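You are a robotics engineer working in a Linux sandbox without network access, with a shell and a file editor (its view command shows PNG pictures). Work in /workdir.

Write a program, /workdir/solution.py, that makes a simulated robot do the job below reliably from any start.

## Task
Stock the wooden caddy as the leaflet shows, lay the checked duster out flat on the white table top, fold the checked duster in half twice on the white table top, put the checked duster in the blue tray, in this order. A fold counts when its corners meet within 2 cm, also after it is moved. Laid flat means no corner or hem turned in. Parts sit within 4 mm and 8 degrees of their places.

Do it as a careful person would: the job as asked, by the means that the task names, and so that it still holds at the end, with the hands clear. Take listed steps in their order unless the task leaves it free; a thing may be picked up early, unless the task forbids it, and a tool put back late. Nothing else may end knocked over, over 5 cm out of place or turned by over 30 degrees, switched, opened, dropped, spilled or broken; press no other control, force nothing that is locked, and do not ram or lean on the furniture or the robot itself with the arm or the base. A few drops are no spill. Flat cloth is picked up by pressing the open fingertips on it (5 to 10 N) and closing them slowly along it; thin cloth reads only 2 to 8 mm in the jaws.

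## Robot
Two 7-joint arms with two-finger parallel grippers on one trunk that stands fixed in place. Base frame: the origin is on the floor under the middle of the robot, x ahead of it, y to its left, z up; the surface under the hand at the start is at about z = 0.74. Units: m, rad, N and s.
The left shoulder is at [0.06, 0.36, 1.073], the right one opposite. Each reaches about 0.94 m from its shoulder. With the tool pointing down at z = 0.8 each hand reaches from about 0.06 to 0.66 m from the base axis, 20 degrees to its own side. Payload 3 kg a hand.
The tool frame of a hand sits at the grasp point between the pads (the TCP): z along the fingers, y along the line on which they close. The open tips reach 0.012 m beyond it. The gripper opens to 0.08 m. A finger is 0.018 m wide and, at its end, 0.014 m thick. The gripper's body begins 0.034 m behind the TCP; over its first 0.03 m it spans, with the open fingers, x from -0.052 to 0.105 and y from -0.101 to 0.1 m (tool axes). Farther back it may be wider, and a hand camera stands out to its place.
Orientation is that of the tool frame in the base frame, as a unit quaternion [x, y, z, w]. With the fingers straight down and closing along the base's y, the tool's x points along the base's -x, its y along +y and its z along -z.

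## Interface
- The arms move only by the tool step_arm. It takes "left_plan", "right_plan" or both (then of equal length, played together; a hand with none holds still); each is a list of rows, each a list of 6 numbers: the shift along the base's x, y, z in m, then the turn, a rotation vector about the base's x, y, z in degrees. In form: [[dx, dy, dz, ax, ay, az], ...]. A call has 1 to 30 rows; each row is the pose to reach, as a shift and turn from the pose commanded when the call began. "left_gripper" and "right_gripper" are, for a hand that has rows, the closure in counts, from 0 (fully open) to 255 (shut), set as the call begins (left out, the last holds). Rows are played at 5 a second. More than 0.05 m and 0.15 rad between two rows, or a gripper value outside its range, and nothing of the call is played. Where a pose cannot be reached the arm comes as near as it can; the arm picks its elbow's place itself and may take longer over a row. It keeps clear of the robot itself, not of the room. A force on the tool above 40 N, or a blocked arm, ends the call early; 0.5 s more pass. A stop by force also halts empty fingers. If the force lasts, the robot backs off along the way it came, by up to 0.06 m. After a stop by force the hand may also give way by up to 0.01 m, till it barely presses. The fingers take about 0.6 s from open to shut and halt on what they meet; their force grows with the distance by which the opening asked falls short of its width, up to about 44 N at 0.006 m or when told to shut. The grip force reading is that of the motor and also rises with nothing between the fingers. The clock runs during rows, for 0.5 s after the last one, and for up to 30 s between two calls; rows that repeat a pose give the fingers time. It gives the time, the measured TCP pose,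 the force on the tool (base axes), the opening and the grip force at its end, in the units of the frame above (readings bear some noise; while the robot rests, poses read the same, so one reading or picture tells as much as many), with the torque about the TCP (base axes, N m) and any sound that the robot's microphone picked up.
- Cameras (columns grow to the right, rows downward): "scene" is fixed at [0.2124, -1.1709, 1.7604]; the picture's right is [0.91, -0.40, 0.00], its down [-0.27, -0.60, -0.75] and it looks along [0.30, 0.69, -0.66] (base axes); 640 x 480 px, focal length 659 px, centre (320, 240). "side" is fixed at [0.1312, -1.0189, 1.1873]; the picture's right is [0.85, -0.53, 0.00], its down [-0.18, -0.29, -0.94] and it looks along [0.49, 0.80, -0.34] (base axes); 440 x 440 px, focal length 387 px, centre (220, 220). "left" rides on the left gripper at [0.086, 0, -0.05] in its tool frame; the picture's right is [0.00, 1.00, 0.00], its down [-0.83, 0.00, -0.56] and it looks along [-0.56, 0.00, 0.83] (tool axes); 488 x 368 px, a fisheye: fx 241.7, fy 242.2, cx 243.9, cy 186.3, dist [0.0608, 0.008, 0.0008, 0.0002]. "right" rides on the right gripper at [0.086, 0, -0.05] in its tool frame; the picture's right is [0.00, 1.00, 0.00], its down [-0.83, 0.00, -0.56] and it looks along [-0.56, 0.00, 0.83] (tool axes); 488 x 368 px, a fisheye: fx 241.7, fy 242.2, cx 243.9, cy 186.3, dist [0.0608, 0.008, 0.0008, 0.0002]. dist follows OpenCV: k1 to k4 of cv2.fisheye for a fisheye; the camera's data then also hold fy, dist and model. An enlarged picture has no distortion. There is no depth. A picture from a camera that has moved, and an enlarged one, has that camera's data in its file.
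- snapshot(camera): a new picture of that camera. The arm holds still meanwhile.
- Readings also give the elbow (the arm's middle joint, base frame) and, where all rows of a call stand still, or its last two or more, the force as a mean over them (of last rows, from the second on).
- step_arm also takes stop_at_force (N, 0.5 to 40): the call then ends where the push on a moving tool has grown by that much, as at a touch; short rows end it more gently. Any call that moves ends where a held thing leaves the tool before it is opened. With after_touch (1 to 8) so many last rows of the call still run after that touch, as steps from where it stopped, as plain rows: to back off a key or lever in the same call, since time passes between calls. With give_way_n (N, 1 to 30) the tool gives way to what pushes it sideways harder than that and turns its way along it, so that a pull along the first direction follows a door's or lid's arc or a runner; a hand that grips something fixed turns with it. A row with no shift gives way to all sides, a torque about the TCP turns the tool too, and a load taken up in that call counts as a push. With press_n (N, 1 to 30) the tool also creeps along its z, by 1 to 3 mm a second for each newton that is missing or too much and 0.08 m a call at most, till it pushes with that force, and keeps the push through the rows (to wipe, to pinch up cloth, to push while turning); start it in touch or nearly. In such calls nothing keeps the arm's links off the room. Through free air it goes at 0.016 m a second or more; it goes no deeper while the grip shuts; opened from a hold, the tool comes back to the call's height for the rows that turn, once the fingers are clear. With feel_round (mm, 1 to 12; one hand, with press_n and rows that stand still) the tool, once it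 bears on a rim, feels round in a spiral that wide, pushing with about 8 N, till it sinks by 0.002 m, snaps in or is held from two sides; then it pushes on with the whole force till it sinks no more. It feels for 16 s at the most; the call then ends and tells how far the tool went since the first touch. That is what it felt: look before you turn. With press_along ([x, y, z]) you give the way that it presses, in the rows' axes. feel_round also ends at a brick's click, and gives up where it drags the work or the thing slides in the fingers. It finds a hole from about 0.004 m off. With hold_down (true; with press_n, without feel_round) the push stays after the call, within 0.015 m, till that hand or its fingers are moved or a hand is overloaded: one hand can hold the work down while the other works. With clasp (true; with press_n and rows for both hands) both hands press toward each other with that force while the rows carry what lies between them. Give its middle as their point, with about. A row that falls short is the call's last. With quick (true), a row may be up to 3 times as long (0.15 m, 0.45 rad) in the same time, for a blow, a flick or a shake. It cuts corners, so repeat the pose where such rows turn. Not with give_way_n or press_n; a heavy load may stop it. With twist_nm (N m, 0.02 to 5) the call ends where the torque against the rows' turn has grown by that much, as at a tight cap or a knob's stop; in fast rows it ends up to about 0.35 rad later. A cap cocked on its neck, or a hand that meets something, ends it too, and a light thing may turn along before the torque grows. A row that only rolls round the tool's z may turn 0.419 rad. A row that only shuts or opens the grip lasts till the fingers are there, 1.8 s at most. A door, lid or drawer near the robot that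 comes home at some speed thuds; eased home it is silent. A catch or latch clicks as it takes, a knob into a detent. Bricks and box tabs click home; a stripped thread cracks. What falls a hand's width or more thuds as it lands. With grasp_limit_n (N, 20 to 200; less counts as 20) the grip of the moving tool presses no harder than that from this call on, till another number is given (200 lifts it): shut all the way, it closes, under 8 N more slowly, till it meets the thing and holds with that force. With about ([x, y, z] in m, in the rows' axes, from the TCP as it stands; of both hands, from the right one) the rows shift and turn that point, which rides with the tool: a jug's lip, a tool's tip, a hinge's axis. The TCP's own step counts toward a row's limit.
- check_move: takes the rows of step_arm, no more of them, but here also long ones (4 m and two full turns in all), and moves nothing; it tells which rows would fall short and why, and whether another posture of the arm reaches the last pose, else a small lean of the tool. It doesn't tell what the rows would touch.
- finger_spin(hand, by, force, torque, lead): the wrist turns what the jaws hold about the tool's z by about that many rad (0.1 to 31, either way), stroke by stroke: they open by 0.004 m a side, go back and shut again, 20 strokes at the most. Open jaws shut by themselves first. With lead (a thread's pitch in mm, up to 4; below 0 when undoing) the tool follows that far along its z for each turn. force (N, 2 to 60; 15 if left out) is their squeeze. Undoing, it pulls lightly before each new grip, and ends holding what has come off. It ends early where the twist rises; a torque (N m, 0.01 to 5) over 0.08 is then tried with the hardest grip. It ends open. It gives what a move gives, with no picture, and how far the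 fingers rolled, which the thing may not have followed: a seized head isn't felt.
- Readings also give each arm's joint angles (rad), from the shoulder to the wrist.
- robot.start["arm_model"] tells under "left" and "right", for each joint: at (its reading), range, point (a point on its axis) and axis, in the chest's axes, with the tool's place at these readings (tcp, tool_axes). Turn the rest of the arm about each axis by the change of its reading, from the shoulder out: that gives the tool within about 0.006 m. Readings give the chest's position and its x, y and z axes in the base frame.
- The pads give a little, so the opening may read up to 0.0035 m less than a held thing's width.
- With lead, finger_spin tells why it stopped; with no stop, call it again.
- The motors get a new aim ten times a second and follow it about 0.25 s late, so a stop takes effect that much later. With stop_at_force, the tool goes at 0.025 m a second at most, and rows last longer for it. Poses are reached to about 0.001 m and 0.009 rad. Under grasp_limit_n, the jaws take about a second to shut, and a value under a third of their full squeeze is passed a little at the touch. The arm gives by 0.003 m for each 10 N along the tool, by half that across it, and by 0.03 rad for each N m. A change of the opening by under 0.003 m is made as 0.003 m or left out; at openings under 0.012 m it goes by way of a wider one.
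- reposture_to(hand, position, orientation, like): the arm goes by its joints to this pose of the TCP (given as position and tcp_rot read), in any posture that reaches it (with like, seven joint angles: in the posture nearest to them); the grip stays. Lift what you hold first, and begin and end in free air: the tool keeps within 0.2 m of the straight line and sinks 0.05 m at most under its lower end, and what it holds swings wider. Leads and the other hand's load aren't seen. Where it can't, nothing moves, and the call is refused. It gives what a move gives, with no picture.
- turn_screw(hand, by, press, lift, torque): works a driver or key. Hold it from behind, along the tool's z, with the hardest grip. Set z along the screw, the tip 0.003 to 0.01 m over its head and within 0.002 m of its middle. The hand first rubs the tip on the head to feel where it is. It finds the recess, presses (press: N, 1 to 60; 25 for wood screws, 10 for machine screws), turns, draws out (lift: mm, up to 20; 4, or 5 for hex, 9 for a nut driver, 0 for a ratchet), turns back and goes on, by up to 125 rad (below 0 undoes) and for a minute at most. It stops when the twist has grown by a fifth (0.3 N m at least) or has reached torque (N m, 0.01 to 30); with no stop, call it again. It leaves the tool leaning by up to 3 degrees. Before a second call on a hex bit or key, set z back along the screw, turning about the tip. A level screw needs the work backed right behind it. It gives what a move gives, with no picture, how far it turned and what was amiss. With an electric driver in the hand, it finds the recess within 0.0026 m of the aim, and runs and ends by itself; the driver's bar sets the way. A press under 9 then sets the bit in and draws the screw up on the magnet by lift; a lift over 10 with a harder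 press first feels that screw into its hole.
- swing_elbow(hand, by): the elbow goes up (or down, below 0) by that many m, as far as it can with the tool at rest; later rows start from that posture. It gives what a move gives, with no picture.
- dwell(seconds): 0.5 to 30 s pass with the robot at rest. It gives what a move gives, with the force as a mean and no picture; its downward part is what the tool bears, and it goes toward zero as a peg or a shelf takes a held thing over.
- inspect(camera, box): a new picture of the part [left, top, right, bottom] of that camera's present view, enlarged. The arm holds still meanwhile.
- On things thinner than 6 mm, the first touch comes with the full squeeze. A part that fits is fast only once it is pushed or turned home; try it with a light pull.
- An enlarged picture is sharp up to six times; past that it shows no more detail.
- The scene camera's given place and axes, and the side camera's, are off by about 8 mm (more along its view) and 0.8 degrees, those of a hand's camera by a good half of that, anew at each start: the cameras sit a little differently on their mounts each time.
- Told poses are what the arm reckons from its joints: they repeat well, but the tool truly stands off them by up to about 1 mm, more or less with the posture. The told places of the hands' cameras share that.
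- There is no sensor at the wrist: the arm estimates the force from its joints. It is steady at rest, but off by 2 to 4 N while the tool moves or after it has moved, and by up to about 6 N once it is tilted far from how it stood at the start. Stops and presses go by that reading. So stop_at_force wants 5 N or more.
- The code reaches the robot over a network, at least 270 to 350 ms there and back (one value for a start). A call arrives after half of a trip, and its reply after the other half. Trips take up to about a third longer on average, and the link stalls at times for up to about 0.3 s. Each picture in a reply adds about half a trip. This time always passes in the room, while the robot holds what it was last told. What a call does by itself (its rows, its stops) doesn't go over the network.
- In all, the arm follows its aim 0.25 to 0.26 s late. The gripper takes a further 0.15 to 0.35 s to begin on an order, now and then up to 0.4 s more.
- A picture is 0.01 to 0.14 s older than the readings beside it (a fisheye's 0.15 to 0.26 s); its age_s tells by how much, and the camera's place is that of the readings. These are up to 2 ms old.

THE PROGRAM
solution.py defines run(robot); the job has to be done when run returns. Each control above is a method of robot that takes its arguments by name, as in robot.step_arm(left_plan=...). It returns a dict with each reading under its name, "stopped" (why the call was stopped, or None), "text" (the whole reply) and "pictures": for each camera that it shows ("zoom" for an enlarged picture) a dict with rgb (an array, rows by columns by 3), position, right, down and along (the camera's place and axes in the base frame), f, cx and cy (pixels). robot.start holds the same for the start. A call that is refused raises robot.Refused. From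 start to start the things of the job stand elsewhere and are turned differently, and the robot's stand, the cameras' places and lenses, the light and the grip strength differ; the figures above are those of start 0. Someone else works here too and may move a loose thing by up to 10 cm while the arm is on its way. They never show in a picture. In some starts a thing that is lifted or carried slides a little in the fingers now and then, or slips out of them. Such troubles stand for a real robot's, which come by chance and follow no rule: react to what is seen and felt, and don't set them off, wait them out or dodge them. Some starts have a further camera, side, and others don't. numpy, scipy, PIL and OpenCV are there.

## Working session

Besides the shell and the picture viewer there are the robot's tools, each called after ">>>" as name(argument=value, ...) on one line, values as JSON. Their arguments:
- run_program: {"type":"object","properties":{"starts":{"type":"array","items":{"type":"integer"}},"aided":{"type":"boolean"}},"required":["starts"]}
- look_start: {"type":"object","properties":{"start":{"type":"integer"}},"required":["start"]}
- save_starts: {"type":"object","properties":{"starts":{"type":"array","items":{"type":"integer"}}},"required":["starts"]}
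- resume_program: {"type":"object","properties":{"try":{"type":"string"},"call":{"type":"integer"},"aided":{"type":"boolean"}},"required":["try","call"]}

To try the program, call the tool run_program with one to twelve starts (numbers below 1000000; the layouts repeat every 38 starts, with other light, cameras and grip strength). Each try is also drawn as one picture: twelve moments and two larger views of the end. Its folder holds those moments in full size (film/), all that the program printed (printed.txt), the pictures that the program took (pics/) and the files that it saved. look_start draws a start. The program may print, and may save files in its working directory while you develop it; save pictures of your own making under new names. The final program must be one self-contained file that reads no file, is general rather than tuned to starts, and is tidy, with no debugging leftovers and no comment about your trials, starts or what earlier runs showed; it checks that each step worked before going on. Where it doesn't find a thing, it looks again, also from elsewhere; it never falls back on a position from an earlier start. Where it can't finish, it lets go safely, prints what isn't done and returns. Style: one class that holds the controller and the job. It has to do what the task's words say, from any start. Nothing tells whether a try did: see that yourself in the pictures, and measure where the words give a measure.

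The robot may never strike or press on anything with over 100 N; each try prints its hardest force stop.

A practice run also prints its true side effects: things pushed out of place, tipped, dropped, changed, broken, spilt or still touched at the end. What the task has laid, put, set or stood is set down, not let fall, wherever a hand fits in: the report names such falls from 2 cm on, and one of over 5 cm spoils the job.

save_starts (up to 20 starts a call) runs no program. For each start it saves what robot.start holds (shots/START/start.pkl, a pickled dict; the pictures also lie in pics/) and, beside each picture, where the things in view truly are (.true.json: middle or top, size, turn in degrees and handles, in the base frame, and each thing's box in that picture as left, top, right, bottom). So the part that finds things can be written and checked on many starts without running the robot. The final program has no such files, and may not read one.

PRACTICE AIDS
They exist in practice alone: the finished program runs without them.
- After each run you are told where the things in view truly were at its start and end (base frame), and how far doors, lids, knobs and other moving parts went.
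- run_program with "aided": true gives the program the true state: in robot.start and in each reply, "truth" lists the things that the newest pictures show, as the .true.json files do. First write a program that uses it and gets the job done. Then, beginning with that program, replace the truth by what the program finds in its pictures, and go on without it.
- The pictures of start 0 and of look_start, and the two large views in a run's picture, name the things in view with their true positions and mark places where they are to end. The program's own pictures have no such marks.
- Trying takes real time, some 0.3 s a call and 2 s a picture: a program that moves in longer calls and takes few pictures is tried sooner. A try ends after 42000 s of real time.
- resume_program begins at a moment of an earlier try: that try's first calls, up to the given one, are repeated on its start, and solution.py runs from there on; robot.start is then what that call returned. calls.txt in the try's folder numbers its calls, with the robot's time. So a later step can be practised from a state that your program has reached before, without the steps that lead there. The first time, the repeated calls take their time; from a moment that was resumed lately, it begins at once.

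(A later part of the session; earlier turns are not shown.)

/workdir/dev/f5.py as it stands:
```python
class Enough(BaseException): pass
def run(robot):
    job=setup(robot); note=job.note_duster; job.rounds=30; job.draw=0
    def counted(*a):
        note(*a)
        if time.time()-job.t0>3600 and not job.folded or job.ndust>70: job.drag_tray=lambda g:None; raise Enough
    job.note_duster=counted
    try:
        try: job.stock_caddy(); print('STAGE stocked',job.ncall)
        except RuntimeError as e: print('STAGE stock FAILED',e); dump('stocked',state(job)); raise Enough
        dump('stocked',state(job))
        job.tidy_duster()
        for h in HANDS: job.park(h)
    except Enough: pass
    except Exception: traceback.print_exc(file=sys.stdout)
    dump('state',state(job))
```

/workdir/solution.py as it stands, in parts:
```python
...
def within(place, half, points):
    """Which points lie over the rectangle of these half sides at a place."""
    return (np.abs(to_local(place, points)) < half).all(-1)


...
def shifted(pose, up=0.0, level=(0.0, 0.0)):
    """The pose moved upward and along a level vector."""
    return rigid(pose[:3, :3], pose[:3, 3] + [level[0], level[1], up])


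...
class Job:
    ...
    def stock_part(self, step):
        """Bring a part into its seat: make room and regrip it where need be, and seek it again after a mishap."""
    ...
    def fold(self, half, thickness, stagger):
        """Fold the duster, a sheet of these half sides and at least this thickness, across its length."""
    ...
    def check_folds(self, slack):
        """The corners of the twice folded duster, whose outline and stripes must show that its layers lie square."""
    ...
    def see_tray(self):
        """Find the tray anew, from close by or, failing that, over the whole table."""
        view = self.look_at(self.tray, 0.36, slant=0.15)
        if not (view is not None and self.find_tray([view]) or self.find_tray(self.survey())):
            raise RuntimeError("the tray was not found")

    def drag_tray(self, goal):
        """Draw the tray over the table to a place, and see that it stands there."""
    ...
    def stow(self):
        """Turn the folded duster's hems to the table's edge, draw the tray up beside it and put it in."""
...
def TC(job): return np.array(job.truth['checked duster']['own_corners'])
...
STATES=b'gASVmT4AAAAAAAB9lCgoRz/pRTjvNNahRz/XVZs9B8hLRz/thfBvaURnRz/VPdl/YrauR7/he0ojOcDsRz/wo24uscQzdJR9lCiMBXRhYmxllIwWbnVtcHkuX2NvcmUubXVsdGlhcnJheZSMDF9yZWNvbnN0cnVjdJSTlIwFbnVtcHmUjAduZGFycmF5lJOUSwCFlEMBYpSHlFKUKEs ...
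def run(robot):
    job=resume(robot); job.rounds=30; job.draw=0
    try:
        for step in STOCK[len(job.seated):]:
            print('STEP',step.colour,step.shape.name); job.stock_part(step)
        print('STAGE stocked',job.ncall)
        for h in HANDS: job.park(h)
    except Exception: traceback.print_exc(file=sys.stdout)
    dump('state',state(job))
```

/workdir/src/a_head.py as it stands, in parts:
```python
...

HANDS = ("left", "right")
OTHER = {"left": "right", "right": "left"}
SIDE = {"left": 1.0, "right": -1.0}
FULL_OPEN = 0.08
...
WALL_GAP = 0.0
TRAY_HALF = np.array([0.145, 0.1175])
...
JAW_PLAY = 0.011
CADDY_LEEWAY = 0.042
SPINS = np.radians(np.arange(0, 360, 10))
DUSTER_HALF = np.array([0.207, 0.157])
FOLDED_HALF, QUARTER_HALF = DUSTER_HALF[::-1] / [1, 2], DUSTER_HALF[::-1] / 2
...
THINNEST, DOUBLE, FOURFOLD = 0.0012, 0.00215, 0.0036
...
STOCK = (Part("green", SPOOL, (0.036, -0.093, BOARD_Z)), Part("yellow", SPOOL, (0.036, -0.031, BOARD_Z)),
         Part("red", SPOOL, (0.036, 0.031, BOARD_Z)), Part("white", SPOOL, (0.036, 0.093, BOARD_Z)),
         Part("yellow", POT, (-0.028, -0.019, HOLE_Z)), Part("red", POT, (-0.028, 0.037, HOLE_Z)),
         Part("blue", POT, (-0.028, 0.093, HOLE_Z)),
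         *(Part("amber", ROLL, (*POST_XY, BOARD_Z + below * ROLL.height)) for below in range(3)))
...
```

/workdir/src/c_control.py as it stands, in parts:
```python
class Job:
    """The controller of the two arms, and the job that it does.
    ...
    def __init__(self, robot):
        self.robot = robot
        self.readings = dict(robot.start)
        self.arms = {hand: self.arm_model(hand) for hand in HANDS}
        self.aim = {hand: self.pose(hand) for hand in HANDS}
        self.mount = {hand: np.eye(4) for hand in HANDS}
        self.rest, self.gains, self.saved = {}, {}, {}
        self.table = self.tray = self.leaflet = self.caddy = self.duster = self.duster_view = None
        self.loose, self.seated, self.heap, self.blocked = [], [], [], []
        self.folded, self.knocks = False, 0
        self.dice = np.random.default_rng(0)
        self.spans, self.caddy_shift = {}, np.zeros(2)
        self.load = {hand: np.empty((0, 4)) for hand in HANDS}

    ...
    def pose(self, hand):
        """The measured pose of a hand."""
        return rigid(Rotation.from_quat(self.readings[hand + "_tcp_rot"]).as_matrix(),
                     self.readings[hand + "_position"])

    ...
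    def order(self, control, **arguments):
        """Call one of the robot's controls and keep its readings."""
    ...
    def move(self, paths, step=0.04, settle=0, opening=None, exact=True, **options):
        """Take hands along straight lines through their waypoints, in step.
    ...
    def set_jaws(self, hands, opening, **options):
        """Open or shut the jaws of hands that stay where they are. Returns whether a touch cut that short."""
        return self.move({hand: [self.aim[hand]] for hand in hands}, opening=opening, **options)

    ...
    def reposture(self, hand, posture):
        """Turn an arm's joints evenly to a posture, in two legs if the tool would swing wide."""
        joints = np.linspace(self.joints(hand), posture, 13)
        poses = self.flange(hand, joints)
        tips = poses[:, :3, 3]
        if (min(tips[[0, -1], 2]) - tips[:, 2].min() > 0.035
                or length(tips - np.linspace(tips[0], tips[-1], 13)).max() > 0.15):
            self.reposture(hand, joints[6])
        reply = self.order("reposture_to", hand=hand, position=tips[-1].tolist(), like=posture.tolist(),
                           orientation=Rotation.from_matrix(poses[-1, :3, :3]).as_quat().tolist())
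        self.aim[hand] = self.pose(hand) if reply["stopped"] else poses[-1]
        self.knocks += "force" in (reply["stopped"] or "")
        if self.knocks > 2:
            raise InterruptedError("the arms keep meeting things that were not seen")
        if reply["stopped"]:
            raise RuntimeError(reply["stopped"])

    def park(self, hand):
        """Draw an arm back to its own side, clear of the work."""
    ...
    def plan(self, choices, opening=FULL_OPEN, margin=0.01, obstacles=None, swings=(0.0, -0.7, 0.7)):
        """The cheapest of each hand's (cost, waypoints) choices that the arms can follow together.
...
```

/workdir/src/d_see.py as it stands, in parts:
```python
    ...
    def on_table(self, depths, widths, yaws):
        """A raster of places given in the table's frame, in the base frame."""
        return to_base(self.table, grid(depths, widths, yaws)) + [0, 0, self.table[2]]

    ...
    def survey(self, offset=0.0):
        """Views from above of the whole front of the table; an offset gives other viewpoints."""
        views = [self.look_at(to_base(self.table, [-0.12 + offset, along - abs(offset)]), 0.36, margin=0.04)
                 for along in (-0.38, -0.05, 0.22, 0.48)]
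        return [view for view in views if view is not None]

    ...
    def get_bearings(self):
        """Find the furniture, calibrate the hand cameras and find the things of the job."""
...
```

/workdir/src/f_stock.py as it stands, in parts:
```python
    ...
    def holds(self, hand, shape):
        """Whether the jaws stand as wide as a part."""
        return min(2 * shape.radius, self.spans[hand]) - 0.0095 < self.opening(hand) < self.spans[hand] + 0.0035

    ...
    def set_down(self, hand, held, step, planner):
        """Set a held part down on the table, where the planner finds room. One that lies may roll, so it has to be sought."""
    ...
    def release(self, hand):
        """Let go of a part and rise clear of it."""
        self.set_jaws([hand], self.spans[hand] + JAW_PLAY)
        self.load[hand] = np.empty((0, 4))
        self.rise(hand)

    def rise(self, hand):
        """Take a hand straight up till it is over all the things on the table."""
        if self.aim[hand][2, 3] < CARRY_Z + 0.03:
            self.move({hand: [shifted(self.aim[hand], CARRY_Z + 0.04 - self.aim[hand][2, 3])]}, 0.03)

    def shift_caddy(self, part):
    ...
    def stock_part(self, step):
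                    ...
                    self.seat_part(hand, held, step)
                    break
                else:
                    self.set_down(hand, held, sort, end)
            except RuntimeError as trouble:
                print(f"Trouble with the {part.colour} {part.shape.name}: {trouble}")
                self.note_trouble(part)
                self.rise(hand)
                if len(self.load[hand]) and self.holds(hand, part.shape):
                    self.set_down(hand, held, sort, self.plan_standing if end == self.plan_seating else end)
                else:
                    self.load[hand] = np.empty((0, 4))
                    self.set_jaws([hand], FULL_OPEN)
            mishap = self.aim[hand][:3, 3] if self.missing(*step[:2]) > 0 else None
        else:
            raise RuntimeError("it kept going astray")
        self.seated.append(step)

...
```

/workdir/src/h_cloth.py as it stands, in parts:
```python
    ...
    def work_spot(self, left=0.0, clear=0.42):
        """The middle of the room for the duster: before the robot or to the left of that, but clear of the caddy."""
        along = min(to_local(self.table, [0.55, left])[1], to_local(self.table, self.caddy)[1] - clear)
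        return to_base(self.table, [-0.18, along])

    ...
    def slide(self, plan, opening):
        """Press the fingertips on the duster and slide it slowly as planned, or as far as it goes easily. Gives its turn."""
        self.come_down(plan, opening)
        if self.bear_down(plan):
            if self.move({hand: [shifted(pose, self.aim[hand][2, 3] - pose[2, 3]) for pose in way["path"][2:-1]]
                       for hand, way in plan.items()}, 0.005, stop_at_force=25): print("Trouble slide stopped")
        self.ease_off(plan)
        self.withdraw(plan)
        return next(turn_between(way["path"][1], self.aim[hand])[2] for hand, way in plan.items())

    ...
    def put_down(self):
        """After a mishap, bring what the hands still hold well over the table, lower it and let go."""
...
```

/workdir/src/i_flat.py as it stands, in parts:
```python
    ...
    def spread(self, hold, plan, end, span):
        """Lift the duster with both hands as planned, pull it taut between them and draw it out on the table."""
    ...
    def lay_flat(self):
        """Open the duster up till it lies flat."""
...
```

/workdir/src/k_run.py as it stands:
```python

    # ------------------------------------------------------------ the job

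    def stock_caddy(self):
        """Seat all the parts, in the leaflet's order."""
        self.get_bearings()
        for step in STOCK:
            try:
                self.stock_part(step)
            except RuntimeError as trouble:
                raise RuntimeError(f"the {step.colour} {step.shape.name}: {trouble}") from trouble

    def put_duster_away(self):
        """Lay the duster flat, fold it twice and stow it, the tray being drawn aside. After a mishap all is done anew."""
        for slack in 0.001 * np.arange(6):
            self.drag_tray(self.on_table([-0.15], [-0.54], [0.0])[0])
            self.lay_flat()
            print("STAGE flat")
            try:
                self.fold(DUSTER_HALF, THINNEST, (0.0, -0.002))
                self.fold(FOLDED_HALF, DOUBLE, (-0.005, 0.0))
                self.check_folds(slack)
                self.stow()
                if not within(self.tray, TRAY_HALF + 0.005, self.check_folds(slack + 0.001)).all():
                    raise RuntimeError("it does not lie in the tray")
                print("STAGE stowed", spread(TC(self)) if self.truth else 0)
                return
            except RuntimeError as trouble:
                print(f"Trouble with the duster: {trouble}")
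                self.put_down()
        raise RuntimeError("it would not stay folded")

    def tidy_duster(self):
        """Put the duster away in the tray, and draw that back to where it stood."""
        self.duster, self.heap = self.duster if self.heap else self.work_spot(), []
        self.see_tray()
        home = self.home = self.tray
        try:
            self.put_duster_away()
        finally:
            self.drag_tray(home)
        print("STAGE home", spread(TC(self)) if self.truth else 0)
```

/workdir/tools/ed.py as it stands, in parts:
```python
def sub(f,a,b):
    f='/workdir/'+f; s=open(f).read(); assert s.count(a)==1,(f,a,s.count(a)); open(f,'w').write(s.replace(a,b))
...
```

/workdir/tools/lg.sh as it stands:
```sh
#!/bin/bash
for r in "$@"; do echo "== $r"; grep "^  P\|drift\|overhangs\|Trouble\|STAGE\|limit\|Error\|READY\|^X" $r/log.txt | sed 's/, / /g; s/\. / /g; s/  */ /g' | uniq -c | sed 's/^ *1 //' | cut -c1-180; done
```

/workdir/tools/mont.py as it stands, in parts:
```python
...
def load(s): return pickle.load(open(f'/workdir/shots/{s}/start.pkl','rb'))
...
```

```bash
cd /workdir && for r in runs/109_start196 runs/110_start215 runs/111_start247; do echo == $r; grep -E "STEP|Trouble|plan|STAGE|MOVED|force" $r/log.txt | grep -v "stop_at_force $" | cut -c1-170 | head -50; done
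```

```text
== runs/109_start196
STEP red spool
  plan left red plan_laying 89.99999999999999 0.057488770454560564
  MOVED red sleeving spool [0.808, 0.446, 0.761] [0.736, 0.447, 0.761] 74.0 78.0 tilt 90
  MOVED red sleeving spool [0.736, 0.447, 0.761] [0.72, 0.447, 0.761] 78.0 78.0 tilt 90
Trouble with the red spool: the fingers did not close on it
  plan left red plan_laying 89.99999999999999 0.04400000000000001
  MOVED red sleeving spool [0.523, -0.039, 0.773] [0.523, -0.039, 0.761] 60.0 60.0 tilt 90
#29 205.8/48 step  l n4 p[0.5236, -0.0374, 0.7676] f[2.7, 2.5, -0.3] w0.0439  stop_at_force stopped in row 4 (left hand): the force on the tool changed by as much as was 
  plan right red plan_standing 34.37746770784938 0.044
  MOVED red sleeving spool [0.523, -0.038, 0.774] [0.523, -0.038, 0.762] 160.0 160.0 tilt 180
  plan left red plan_seating 0.0 0.044
STEP white spool
  plan left white plan_seating 14.323944878270593 0.04399999999999999
  MOVED white sleeving spool [0.643, 0.431, 0.762] [0.625, 0.416, 0.763] 37.0 41.0 tilt 1
Trouble with the white spool: stopped in row 5 (left hand): the held thing left the tool; the commanded pose is now the measured one
  plan left white plan_seating 14.323944878270593 0.04399999999999999
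STEP yellow pot
  plan left yellow plan_seating 21.772396214971284 0.036
#124 385.6/188 step  l n4 p[0.7643, 0.2348, 0.7963] f[1.9, 0.2, -0.1] w0.0354  stop_at_force stopped in row 4 (left hand): the force on the tool changed by as much as was
STEP red pot
  plan left red plan_seating 0.0 0.036
Trouble with the red pot: stopped in row 5 (left hand): the held thing left the tool; the commanded pose is now the measured one
  plan left red plan_seating 0.0 0.036
  MOVED red terminal pot [0.789, 0.286, 0.786] [0.79, 0.285, 0.77] 64.0 64.0 tilt 0
STEP blue pot
  plan left blue plan_seating 0.0 0.036
  MOVED blue terminal pot [0.814, 0.336, 0.786] [0.815, 0.336, 0.77] -71.0 -71.0 tilt 0
STEP amber tape roll
  plan left amber plan_seating 0.0 0.054
STEP amber tape roll
  plan left amber plan_seating 21.772396214971284 0.054
#213 553.7/372 step  l n10 p[0.7332, 0.1741, 0.8016] f[0.5, -0.3, 1.5] w0.0513  stop_at_force stopped in row 10 (left hand): the force on the tool changed by as much as w
STEP amber tape roll
  plan left amber plan_seating 21.772396214971284 0.054
STAGE stocked 231
== runs/110_start215
STEP amber tape roll
Trouble hemmed
  MOVED wooden caddy [0.765, 0.282, 0.78] [0.754, 0.242, 0.78] -107.0 -107.0 tilt 0
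  MOVED white sleeving spool [0.826, 0.36, 0.78] [0.815, 0.319, 0.78] -101.0 -101.0 tilt 0
  MOVED red sleeving spool [0.807, 0.301, 0.78] [0.796, 0.261, 0.78] -85.0 -86.0 tilt 0
  MOVED yellow sleeving spool [0.79, 0.243, 0.78] [0.779, 0.203, 0.78] -71.0 -71.0 tilt 0
  MOVED green sleeving spool [0.773, 0.184, 0.78] [0.761, 0.144, 0.78] 1.0 1.0 tilt 0
  MOVED blue terminal pot [0.765, 0.38, 0.77] [0.754, 0.339, 0.77] 0.0 -1.0 tilt 0
  MOVED red terminal pot [0.749, 0.326, 0.77] [0.738, 0.286, 0.77] 110.0 110.0 tilt 0
  MOVED yellow terminal pot [0.732, 0.272, 0.77] [0.721, 0.232, 0.77] -50.0 -50.0 tilt 0
  plan left amber plan_seating 21.772396214971284 0.054
STAGE stocked 21
== runs/111_start247
STEP blue pot
  plan left blue plan_laying 96.49351102166472 0.058122821125684995
  MOVED blue terminal pot [0.511, 0.117, 0.777] [0.511, 0.117, 0.763] -81.0 -81.0 tilt 88
  MOVED blue terminal pot [0.511, 0.117, 0.763] [0.513, 0.106, 0.758] -81.0 113.0 tilt 88
  plan left blue plan_standing 34.37746770784938 0.036
  MOVED blue terminal pot [0.507, 0.124, 0.778] [0.507, 0.124, 0.765] -113.0 -113.0 tilt 2
  plan left blue plan_seating 0.0 0.036
  plan left blue plan_seating 0.0 0.036
#61 403.7/90 step  l n1 p[0.5058, 0.1237, 0.7818] f[2.2, -0.3, 0.0] w0.0356  stopped in row 1 (left hand): the force on the tool passed its limit at 40 N (the readings ar
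Trouble with the blue pot: stopped in row 1 (left hand): the force on the tool passed its limit at 40 N (the readings are from after the stop); the commanded pose is now 
  plan left blue plan_seating 0.0 0.036
  MOVED blue terminal pot [0.594, 0.372, 0.786] [0.594, 0.372, 0.771] -112.0 -112.0 tilt 0
STEP amber tape roll
  plan left amber plan_seating 0.0 0.054
STEP amber tape roll
  plan left amber plan_seating 0.0 0.054
STEP amber tape roll
  plan left amber plan_seating 0.0 0.054
STAGE stocked 142
```

```bash
cd /workdir && grep -n "^#4[0-9] \|^#5[0-9] \|^#6[0-9] \|^#7[0-5] " runs/111_start247/log.txt | cut -c1-150
```

```text
49:#40 365.9/63 step  l n4 p[0.506, 0.1254, 0.7715] f[2.0, -2.0, -3.4] w0.0351  stop_at_force 
50:#41 367.3/64 step  l n1 p[0.506, 0.1253, 0.7715] f[1.9, -2.2, -2.9] w0.0471  
51:#42 369.0/65 step  l n4 p[0.5068, 0.1257, 0.88] f[1.5, 0.0, -1.6] w0.0471  
53:#43 371.8/66 repo  l n0 p[0.5061, 0.1251, 0.8795] f[0.3, 0.3, 0.0] w0.0471 dq 0.01 
54:#44 371.8/67 snap left  
55:#45 377.5/70 repo  l n0 p[0.5166, 0.127, 0.9703] f[1.6, -1.0, -1.4] w0.0471 dq 0.09 
56:#46 377.5/71 snap left  
58:#47 379.8/72 repo  l n0 p[0.5456, 0.1351, 0.8768] f[1.8, -1.0, -0.9] w0.0471 dq 0.02 
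59:#48 379.8/73 snap left  
60:#49 379.8/74 insp left  
61:#50 383.7/76 repo  l n0 p[0.458, 0.1882, 0.9234] f[0.7, 0.5, -1.7] w0.0471 dq 0.01 
62:#51 383.7/76 snap left  
63:#52 383.7/77 insp left  
64:#53 387.2/78 repo  l n0 p[0.3752, 0.4579, 1.0405] f[0.2, 0.0, -0.6] w0.0471 dq 0.01 
65:#54 390.5/80 repo  r n0 p[0.4775, 0.053, 0.923] f[0.5, -1.1, 0.8] w0.0801 dq 0.01 
66:#55 390.5/81 snap right  
67:#56 390.5/82 insp right  
71:#57 395.9/85 repo  r n0 p[0.3323, -0.5461, 1.0402] f[1.1, -0.3, 2.0] w0.0801 dq 0.01 
72:#58 398.6/87 repo  l n0 p[0.5062, 0.123, 0.8791] f[-0.5, -0.4, 1.3] w0.0471 dq 0.01 
73:#59 400.2/88 step  l n3 p[0.5066, 0.1236, 0.8111] f[-0.3, -1.0, 0.6] w0.0471  
74:#60 402.4/89 step  l n7 p[0.5059, 0.1236, 0.7819] f[1.5, -0.8, -0.7] w0.0471  stop_at_force 
75:#61 403.7/90 step  l n1 p[0.5058, 0.1237, 0.7818] f[2.2, -0.3, 0.0] w0.0356  stopped in row 1 (left hand): the force on the tool passed its limit a
77:#62 403.7/91 snap scene  
79:#63 405.8/93 step  l n4 p[0.5059, 0.1243, 0.8797] f[0.0, 0.4, -1.6] w0.0356  
80:#64 407.4/94 step  l n1 p[0.506, 0.1242, 0.8796] f[-0.1, 0.5, -1.1] w0.0798  
81:#65 409.4/95 repo  l n0 p[0.5157, 0.1258, 0.9703] f[2.3, 0.1, -2.0] w0.0798 dq 0.09 
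82:#66 409.4/96 snap left  
84:#67 411.7/97 repo  l n0 p[0.5461, 0.135, 0.877] f[0.7, -1.7, -2.6] w0.0798 dq 0.02 
85:#68 411.7/98 snap left  
86:#69 411.7/98 insp left  
87:#70 415.5/100 repo  l n0 p[0.4575, 0.1884, 0.9235] f[2.3, -1.1, -0.5] w0.0798 dq 0.01 
88:#71 415.5/100 snap left  
89:#72 415.5/101 insp left  
90:#73 418.8/102 repo  l n0 p[0.3746, 0.4578, 1.0404] f[0.6, -0.2, -0.6] w0.0798 dq 0.01 
91:#74 422.0/104 repo  r n0 p[0.4776, 0.0532, 0.9225] f[1.8, -1.2, 1.3] w0.0801 dq 0.01 
92:#75 422.0/105 snap right  
```

```bash
cd /workdir && cat tools/ed.py && python3 - <<'EOF'
exec(open('tools/ed.py').read())
sub('src/f_stock.py','''                self.rise(hand)
                if len(self.load[hand]) and self.holds(hand, part.shape):
                    self.set_down(hand, held, sort, self.plan_standing if end == self.plan_seating else end)
                else:
                    self.load[hand] = np.empty((0, 4))
                    self.set_jaws([hand], FULL_OPEN)
''','''                if len(self.load[hand]) and self.holds(hand, part.shape):
                    self.rise(hand)
                    self.set_down(hand, held, sort, self.plan_standing if end == self.plan_seating else end)
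                else:
                    self.release(hand)
                    self.set_jaws([hand], FULL_OPEN)
''')
sub('src/c_control.py','self.spans, self.caddy_shift = {}, np.zeros(2)','self.spans, self.caddy_shift = dict.fromkeys(HANDS, FULL_OPEN - JAW_PLAY), np.zeros(2)')
sub('src/a_head.py','CADDY_LEEWAY = 0.042','CADDY_LEEWAY = 0.04')
EOF
cat tools/hist.py | head -40
```

```text
def sub(f,a,b):
    f='/workdir/'+f; s=open(f).read(); assert s.count(a)==1,(f,a,s.count(a)); open(f,'w').write(s.replace(a,b))
def between(f,a,b,new):
    f='/workdir/'+f; s=open(f).read(); i=s.index(a); j=s.index(b,i) if b else len(s); open(f,'w').write(s[:i]+new+s[j:])
import sys,re
for r in sys.argv[1:]:
    out=''; lays={}
    for l in open(r+'/log.txt'):
        if l.startswith('  DUSTER'): out+=' | %s:%d'%(l.split()[1],100*float(l.split()[-1]))
        elif l.startswith('  taut'): out+='/%s'%l.split()[1][2:4]
        elif l.startswith('  lay'): lays[re.search(r'\[.*\]',l)[0]]=l.split()[-3][:2]
        elif l.startswith('  flat True'): out+='F'
        elif l.startswith('  act'): m=re.search(r'\[.*\]',l); out+=' '+l.split()[1]+(lays.get(m[0],'?') if m else '')
        elif l.startswith('Trouble'): out+=' !'+('reach' if 'reach' in l else 'fing' if 'fingers' in l else 'force' if 'force' in l else l.split()[-1])
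        elif l.startswith('  crumpled'): out+=' cr'
        elif l.startswith('Traceback'): out+=' CRASH'
        elif l.startswith('  FOLD'): out+=' ['+l.split('| e')[-1].strip()+']'
        elif l.startswith('STAGE stowed') or l.startswith('STAGE home'): out+=' %s %.0f'%(l.split()[1],1000*float(l.split()[2]))
    print(r[5:],out)
```

```bash
cd /workdir && grep -h -E "^[A-Za-z.]*(Error|error)" runs/09*/log.txt runs/10*/log.txt | cut -c1-100 | sort | uniq -c | sort -rn | head; python3 tools/hist.py runs/107*
```

```text
      6 RuntimeError: it would not lie flat
      3 RuntimeError: it would not stay folded
      2 RuntimeError: no hand can get at it
      2 RuntimeError: its corners are not where they belong
      1 RuntimeError: the yellow pot: no hand can get at it
      1 RuntimeError: the red pot: it was not found
      1 RuntimeError: the amber tape roll: no hand can get at it
      1 RuntimeError: no hand can get there
      1 RuntimeError: it was not found
107_start232  !one !one | 1:19 H1.0on/34 | 2:27 H0.6in/30 | 3:50 H1.5in/16 | 4:42 H1.2in/36 | 5:48 H2.0in !fing | 6:49 H2.7in !bare/25 | 7:83 W2.9ou/24 | 8:84 sl | 9:99F | 10:99 | 11:97 | 12:51 | 13:51 | 14:26 | 15:26 | 16:27 | 17:26 | 18:26 | 19:26 | 20:26 | 21:26 stowed 17 home 18
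107_start235  !fing | 1:19 tr | 2:38 H1.1in/19 | 3:60 H3.0in/34 | 4:90 W3.0ou/34 | 5:84 sl | 6:100F | 7:100 | 8:100 | 9:100 | 10:51 | 11:51 !missed | 12:50 | 13:50 | 14:26 | 15:26 | 16:26 | 17:26 | 18:25 stowed 186 home 186
107_start240  !one !one | 1:18 tr | 2:39 H0.9in/44 | 3:55 H1.4in/24 | 4:78 W2.8ou/23 | 5:88 sl | 6:100F | 7:100 | 8:100 | 9:51 | 10:51 | 11:26 | 12:26 | 13:26 | 14:26 | 15:26 stowed 12 home 12
107_start241  | 1:15 tr | 2:37 H1.0in !fing | 3:37 H0.9in/16 | 4:42 H1.3in/36 | 5:43 H1.5in/17 | 6:63 H1.9in/32 | 7:74 H2.1in/16 | 8:80 W2.2ou/21 | 9:62 sl | 10:72 H2.1in/17 | 11:82 H2.2in/16 | 12:84 H2.6in/16 | 13:83 H2.5in/16 | 14:83 H2.1in/16 | 15:83 W2.6ou !fing | 16:80 H2.2in/17 | 17:84 H2.7in/16 | 18:82 H2.8in/16 | 19:85 W2.3ou !fing | 20:82 W2.9ou/27 | 21:63 H1.1in/34 | 22:83 W1.9ou !fing | 23:69 H1.3in/41 | 24:51 H1.8in/22 | 25:47 H1.3in/39 | 26:44 H1.0in/25 | 27:82 W2.9ou/24 | 28:85
107_start242  !fing !one !one | 1:20 tr | 2:41 H1.0in/27 | 3:71 W3.1ou/35 | 4:80 sl | 5:100F | 6:100 | 7:98 | 8:99 | 9:51 | 10:51 | 11:51 | 12:26 | 13:26 | 14:26 | 15:26 | 16:26 | 17:25 | 18:25 | 19:25 !belong | 20:26 tr | 21:17 H1.9in !fing | 22:18 tr | 23:18 tr | 24:34 H0.7in/33 !reach | 25:44 H2.5in !fing | 26:18 tr | 27:20 tr | 28:40 H1.8in/19 | 29:35 H1.5in/45 !reach | 30:26 H1.4in !bare/44 | 31:38 H1.4in/31 | 32:65 H2.6in/26 | 33:86 W3.6ou/22 | 34:77 H2.2in/25 | 35:89
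107_start243  !fing | 1:16 tr | 2:34 H1.2in/38 | 3:47 H2.0on !fing | 4:47 H1.3in/20 | 5:69 H2.8in/24 | 6:92 W2.8ou/25 | 7:87 sl | 8:100F | 9:100 | 10:99 | 11:51 | 12:51 | 13:51 | 14:26 | 15:26 | 16:26 | 17:27 | 18:27 | 19:27 | 20:26 stowed 9 home 9
107_start245  | 1:16 H1.2in/32 | 2:43 H1.0in/30 | 3:54 H2.6in/23 | 4:79 H2.2in/16 | 5:83 H2.2in/17 | 6:84 W2.3ou/27 | 7:78 sl | 8:100F | 9:100 | 10:100 | 11:99 | 12:51 | 13:51 | 14:25 | 15:25 | 16:26 | 17:26 | 18:26 !missed | 19:27 | 20:26 stowed 14 home 14
107_start247  !one !one
107_start249  | 1:18 tr | 2:42 H1.1in/31 | 3:94 W3.1ou/36 | 4:77 sl | 5:100F | 6:100 | 7:99 | 8:51 | 9:51 | 10:51 | 11:26 | 12:26 | 13:26 | 14:26 | 15:26 !missed | 16:27 | 17:27 !missed | 18:26 !missed !taken | 19:26 tr | 20:21 tr | 21:25 tr | 22:24 H0.9in !bare !fing | 23:24 tr !bare | 24:27 H0.8in !bare/30 | 25:37 H1.3in/17 | 26:68 H2.6in/35 | 27:89 W3.1ou/35 | 28:86 sl | 29:99 W3.9ou/35 | 30:83 sl | 31:98 W3.7ou/35 | 32:82 sl | 33:99 W3.4ou/35 | 34:83 sl | 35:100 W3.5ou/35 | 36:82 sl | 37:99 W3.7ou/35 | 38:83 sl | 39:100F | 40:100 | 41:100 | 42:100 | 43:51 | 44:51 | 45:50 | 46:26 | 47:26 | 48:27 | 49:27 | 50:27 !missed | 51:27 | 52:27 | 53:27 stowed 31 home 30
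107_start250  !one | 1:27 H1.1in/29 | 2:76 W3.0ou/34 | 3:82 sl | 4:100F | 5:100 | 6:100 | 7:51 | 8:52 | 9:51 | 10:26 | 11:26 | 12:26 | 13:26 | 14:26 | 15:26 stowed 9 home 7
107_start252  !fing | 1:22 tr | 2:41 H1.3in !bare/35 | 3:76 W3.1ou/35 | 4:77 sl | 5:100F | 6:100 | 7:99 | 8:100 !way | 9:100 sl | 10:100F | 11:100 | 12:99 !way | 13:99 sl | 14:100F | 15:100 | 16:99 !way | 17:99 sl | 18:100F | 19:100 | 20:98 !way | 21:98 sl | 22:100F | 23:100 | 24:99 !way | 25:99 sl | 26:100F | 27:100 | 28:99 !way CRASH
107_start255  | 1:15 tr | 2:38 H1.3in/37 | 3:60 H2.0in/16 | 4:75 W2.3ou !fing | 5:74 W2.3ou/27 | 6:63 sl | 7:88 W4.1ou/36 | 8:84 sl | 9:100F | 10:100 | 11:98 | 12:98 | 13:51 | 14:51 | 15:51 | 16:26 | 17:26 | 18:26 | 19:26 | 20:26 | 21:26 stowed 16 home 16
```

```bash
cd /workdir && grep -n -E "print\(|self\.(saved|contrast|share|marks|draw|rounds|home|truth)\b|note_|WALL_GAP" src/*.py | cut -c1-190
```

```text
src/a_head.py:27:WALL_GAP = 0.0
src/b_geometry.py:397:    print("  lies", np.round(np.r_[excess, misses[:4].max(), misses[4:-4].max()] * 1000), marks.mean(0).round(2))
src/c_control.py:13:        self.rest, self.gains, self.saved = {}, {}, {}
src/c_control.py:246:        found = [block([*to_base(self.table, way * (TABLE_HALF + WALL_GAP + 2)), self.table[2]], (2, 2), 3.0)
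src/d_see.py:133:        self.saved[hand] = (views, centre)
src/d_see.py:173:        self.contrast = contrast
src/d_see.py:186:        self.contrast = contrast
src/d_see.py:194:        self.contrast = contrast
src/d_see.py:246:            overview = self.saved["survey"] = self.survey(offset)
src/e_parts.py:37:        self.contrast = marks
src/e_parts.py:55:        self.share = share
src/e_parts.py:143:                self.marks = getattr(self, "marks", []) + [round(float(marks.max()), 2)]
src/e_parts.py:198:            print("  stray spot", found[-1], marks.max())
src/e_parts.py:236:        print("  stray", middle_of(part), part.axis, marks.max(1)[order])
src/e_parts.py:248:        self.note_stray(views, step, spot)
src/f_stock.py:145:        print("  held", (np.linalg.inv(expected) @ steady)[:2, 3] * 1000, round(share, 2), (np.linalg.inv(expected) @ slid)[:3, 3] * 1000, np.degrees(slid[:2, 2]), round(s
src/f_stock.py:160:            print("  left", ((self.pose(hand) @ held)[:3, 3] - seat) * 1000, short)
src/f_stock.py:179:            self.note_held(view, held, step)
src/f_stock.py:205:        print("  sits", (pose - seat)[:2, 3] * 1000, share, filled)
src/f_stock.py:258:                print("Trouble hemmed")
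src/f_stock.py:263:            print("  plan", hand, part.colour, end.__name__, np.degrees(np.arccos(-held[2, 2])), span_of(part.shape, held))
src/f_stock.py:277:                print(f"Trouble with the {part.colour} {part.shape.name}: {trouble}")
src/f_stock.py:278:                self.note_trouble(part)
src/g_look.py:60:        self.note_duster(views, outline)
src/h_cloth.py:69:        if max(shifts.values())[2] > 0: print("Trouble bare")
src/h_cloth.py:82:                       for hand, way in plan.items()}, 0.005, stop_at_force=25): print("Trouble slide stopped")
src/h_cloth.py:108:                print("Trouble repinch")
src/h_cloth.py:214:                print("  lay", round(cost, 2), *tracks, end, kind, leaning, round(self.cost_of(plan), 1))
src/i_flat.py:10:        print("  act tr")
src/i_flat.py:39:        print("  taut %.3f" % length(self.aim["left"][:2, 3] - self.aim["right"][:2, 3]))
src/i_flat.py:51:        print("  act %s%.1f" % ("W" if hold.opened else "H", hold.merit), end)
src/i_flat.py:55:        self.note_hang()
src/i_flat.py:95:        print("  holds", *["%.2f%s" % (hold.merit, "W" * int(hold.opened)) for hold in holds])
src/i_flat.py:112:        for attempt in range(self.rounds):
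src/i_flat.py:118:                print("  flat True")
src/i_flat.py:122:                    print("  act sl")
src/i_flat.py:128:                print(f"Trouble in laying the duster out: {trouble}")
src/j_fold.py:17:        print("  edge", to_local(self.table, pose[:2, 3])[0], bearing(pose[:2, 0]) - self.table[2], share)
src/j_fold.py:31:            print("  excess", excess * 1000)
src/j_fold.py:93:                self.draw = draw
src/j_fold.py:120:            print("  overhangs", (OVERHANG - misses) * 1000)
src/j_fold.py:144:        print("  drift", to_local(place, found) * 1000, round(found[2] - place[2], 3), marks.mean() / np.nanvar(before))
src/j_fold.py:156:            self.note_fold("start", plan)
src/j_fold.py:162:            self.note_fold("shut", plan)
src/j_fold.py:165:            print("Trouble hook missed")
src/j_fold.py:174:        self.note_fold("over", plan)
src/j_fold.py:185:        self.note_fold("drawn", plan)
src/j_fold.py:190:        self.note_fold("apex", plan)
src/j_fold.py:199:        print("  weave", [abs(stripes_along(self.duster_view, *ends[k::2])) for k in range(2)])
src/j_fold.py:265:        print("READY")
src/j_fold.py:268:        self.note_fold("hang", plan)
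src/k_run.py:18:            print("STAGE flat")
src/k_run.py:26:                print("STAGE stowed", spread(TC(self)) if self.truth else 0)
src/k_run.py:29:                print(f"Trouble with the duster: {trouble}")
src/k_run.py:37:        home = self.home = self.tray
src/k_run.py:42:        print("STAGE home", spread(TC(self)) if self.truth else 0)
```

```bash
cd /workdir && python3 - <<'EOF'
import re,glob
exec(open('tools/ed.py').read())
sub('src/a_head.py','WALL_GAP = 0.0\n','')
sub('src/c_control.py','TABLE_HALF + WALL_GAP + 2','TABLE_HALF + 2')
sub('src/c_control.py','self.rest, self.gains, self.saved = {}, {}, {}','self.rest, self.gains = {}, {}\n        self.saved = {}  # dev')
sub('src/d_see.py','overview = self.saved["survey"] = self.survey(offset)','overview = self.survey(offset)')
sub('src/h_cloth.py','''            if self.move({hand: [shifted(pose, self.aim[hand][2, 3] - pose[2, 3]) for pose in way["path"][2:-1]]
                       for hand, way in plan.items()}, 0.005, stop_at_force=25): print("Trouble slide stopped")
''','''            self.move({hand: [shifted(pose, self.aim[hand][2, 3] - pose[2, 3]) for pose in way["path"][2:-1]]
                       for hand, way in plan.items()}, 0.005, stop_at_force=25)
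            if self.readings["stopped"]: print("Trouble slide stopped")
''')
sub('src/i_flat.py','range(self.rounds)','range(40)')
open('src/k_run.py','w').write('''
    # ------------------------------------------------------------ the job

    def stock_caddy(self):
        """Seat all the parts, in the leaflet's order."""
        self.get_bearings()
        for step in STOCK:
            try:
                self.stock_part(step)
            except RuntimeError as trouble:
                raise RuntimeError(f"the {step.colour} {step.shape.name}: {trouble}") from trouble
        self.steps_done = 1

    def put_duster_away(self):
        """Lay the duster flat, fold it twice and stow it, the tray being drawn aside. After a mishap all is done anew."""
        for slack in 0.001 * np.arange(6):
            self.drag_tray(self.on_table([-0.15], [-0.54], [0.0])[0])
            self.lay_flat()
            self.steps_done = 2
            print("STAGE flat")
            try:
                self.fold(DUSTER_HALF, THINNEST, (0.0, -0.002))
                self.fold(FOLDED_HALF, DOUBLE, (-0.005, 0.0))
                self.check_folds(slack)
                self.stow()
                if not within(self.tray, TRAY_HALF + 0.005, self.check_folds(slack + 0.001)).all():
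                    raise RuntimeError("it does not lie in the tray")
                print("STAGE stowed", spread(TC(self)) if self.truth else 0)
                self.steps_done = 4
                return
            except RuntimeError as trouble:
                print(f"Trouble with the duster: {trouble}")
                self.put_down()
        raise RuntimeError("it would not stay folded")

    def tidy_duster(self):
        """Put the duster away in the tray, and draw that back to where it stood."""
        self.duster, self.heap = self.duster if self.heap else self.work_spot(), []
        self.see_tray()
        home = self.tray
        self.home = home
        try:
            self.put_duster_away()
        finally:
            self.drag_tray(home)
        print("STAGE home", spread(TC(self)) if self.truth else 0)

    def work(self):
        """Do the job, or tell what is not done and let go safely. The hands end clear of the work."""
        try:
            self.stock_caddy()
            self.tidy_duster()
        except (RuntimeError, InterruptedError) as trouble:
            print(f"Not done: {', '.join(STEPS[self.steps_done:])} ({trouble})")
            self.put_down()
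        for hand in HANDS:
            with suppress(RuntimeError, InterruptedError):
                self.park(hand)
''')
open('src/z_main.py','w').write('''

def run(robot):
    """Do the whole job with a robot."""
    Job(robot).work()
''')
sub('src/a_head.py','HANDS = ("left", "right")\n','''STEPS = ("stocking the caddy", "laying the duster flat", "folding it twice", "putting it in the tray",
         "drawing the tray back")

HANDS = ("left", "right")
''')
sub('src/c_control.py','self.folded, self.knocks = False, 0','self.folded, self.knocks, self.steps_done = False, 0, 0')
sub('src/c_control.py','''        if self.knocks > 2:
            raise InterruptedError("the arms keep meeting things that were not seen")
''','')
sub('src/c_control.py','''        joints = np.linspace(self.joints(hand), posture, 13)
''','''        if self.knocks > 2:
            raise InterruptedError("the arms keep meeting things that were not seen")
        joints = np.linspace(self.joints(hand), posture, 13)
''')
for f in glob.glob('src/*.py'):
    out=[]
    for l in open(f).read().split('\n'):
        if not l.endswith('# dev') and re.search(r'print\(|self\.(saved|contrast|share|marks|draw|home|truth)\b|note_',l) and not re.search(r'print\(f"(Trouble|Not done)',l):
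            l+='  # dev'
        out.append(l)
    open(f,'w').write('\n'.join(out))
open('tools/final.sh','w').write('''#!/bin/bash
cd /workdir; cat src/[a-z]_*.py | grep -v '# dev$' > solution.py; python3 -c "import solution"
''')
EOF
chmod +x tools/final.sh; tools/final.sh; grep -c . solution.py; grep -n "print(" solution.py; grep -c "# dev" src/*.py; awk 'length>120' solution.py | wc -l
```

```text
2190
1801:                print(f"Trouble with the {part.colour} {part.shape.name}: {trouble}")
2214:                print(f"Trouble in laying the duster out: {trouble}")
2507:                print(f"Trouble with the duster: {trouble}")
2527:            print(f"Not done: {', '.join(STEPS[self.steps_done:])} ({trouble})")
src/a_head.py:0
src/b_geometry.py:1
src/c_control.py:1
src/d_see.py:4
src/e_parts.py:6
src/f_stock.py:7
src/g_look.py:1
src/h_cloth.py:4
src/i_flat.py:7
src/j_fold.py:14
src/k_run.py:4
src/z_main.py:0
55
```

```bash
cd /workdir && python3 - <<'EOF'
exec(open('tools/ed.py').read())
sub('src/k_run.py','''                self.put_down()
        raise RuntimeError("it would not stay folded")''','''                self.steps_done = 1
                self.put_down()
        raise RuntimeError("it would not stay folded")''')
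EOF
tools/build.sh dev/hook.py dev/f5.py
```

```text
(no output)
```

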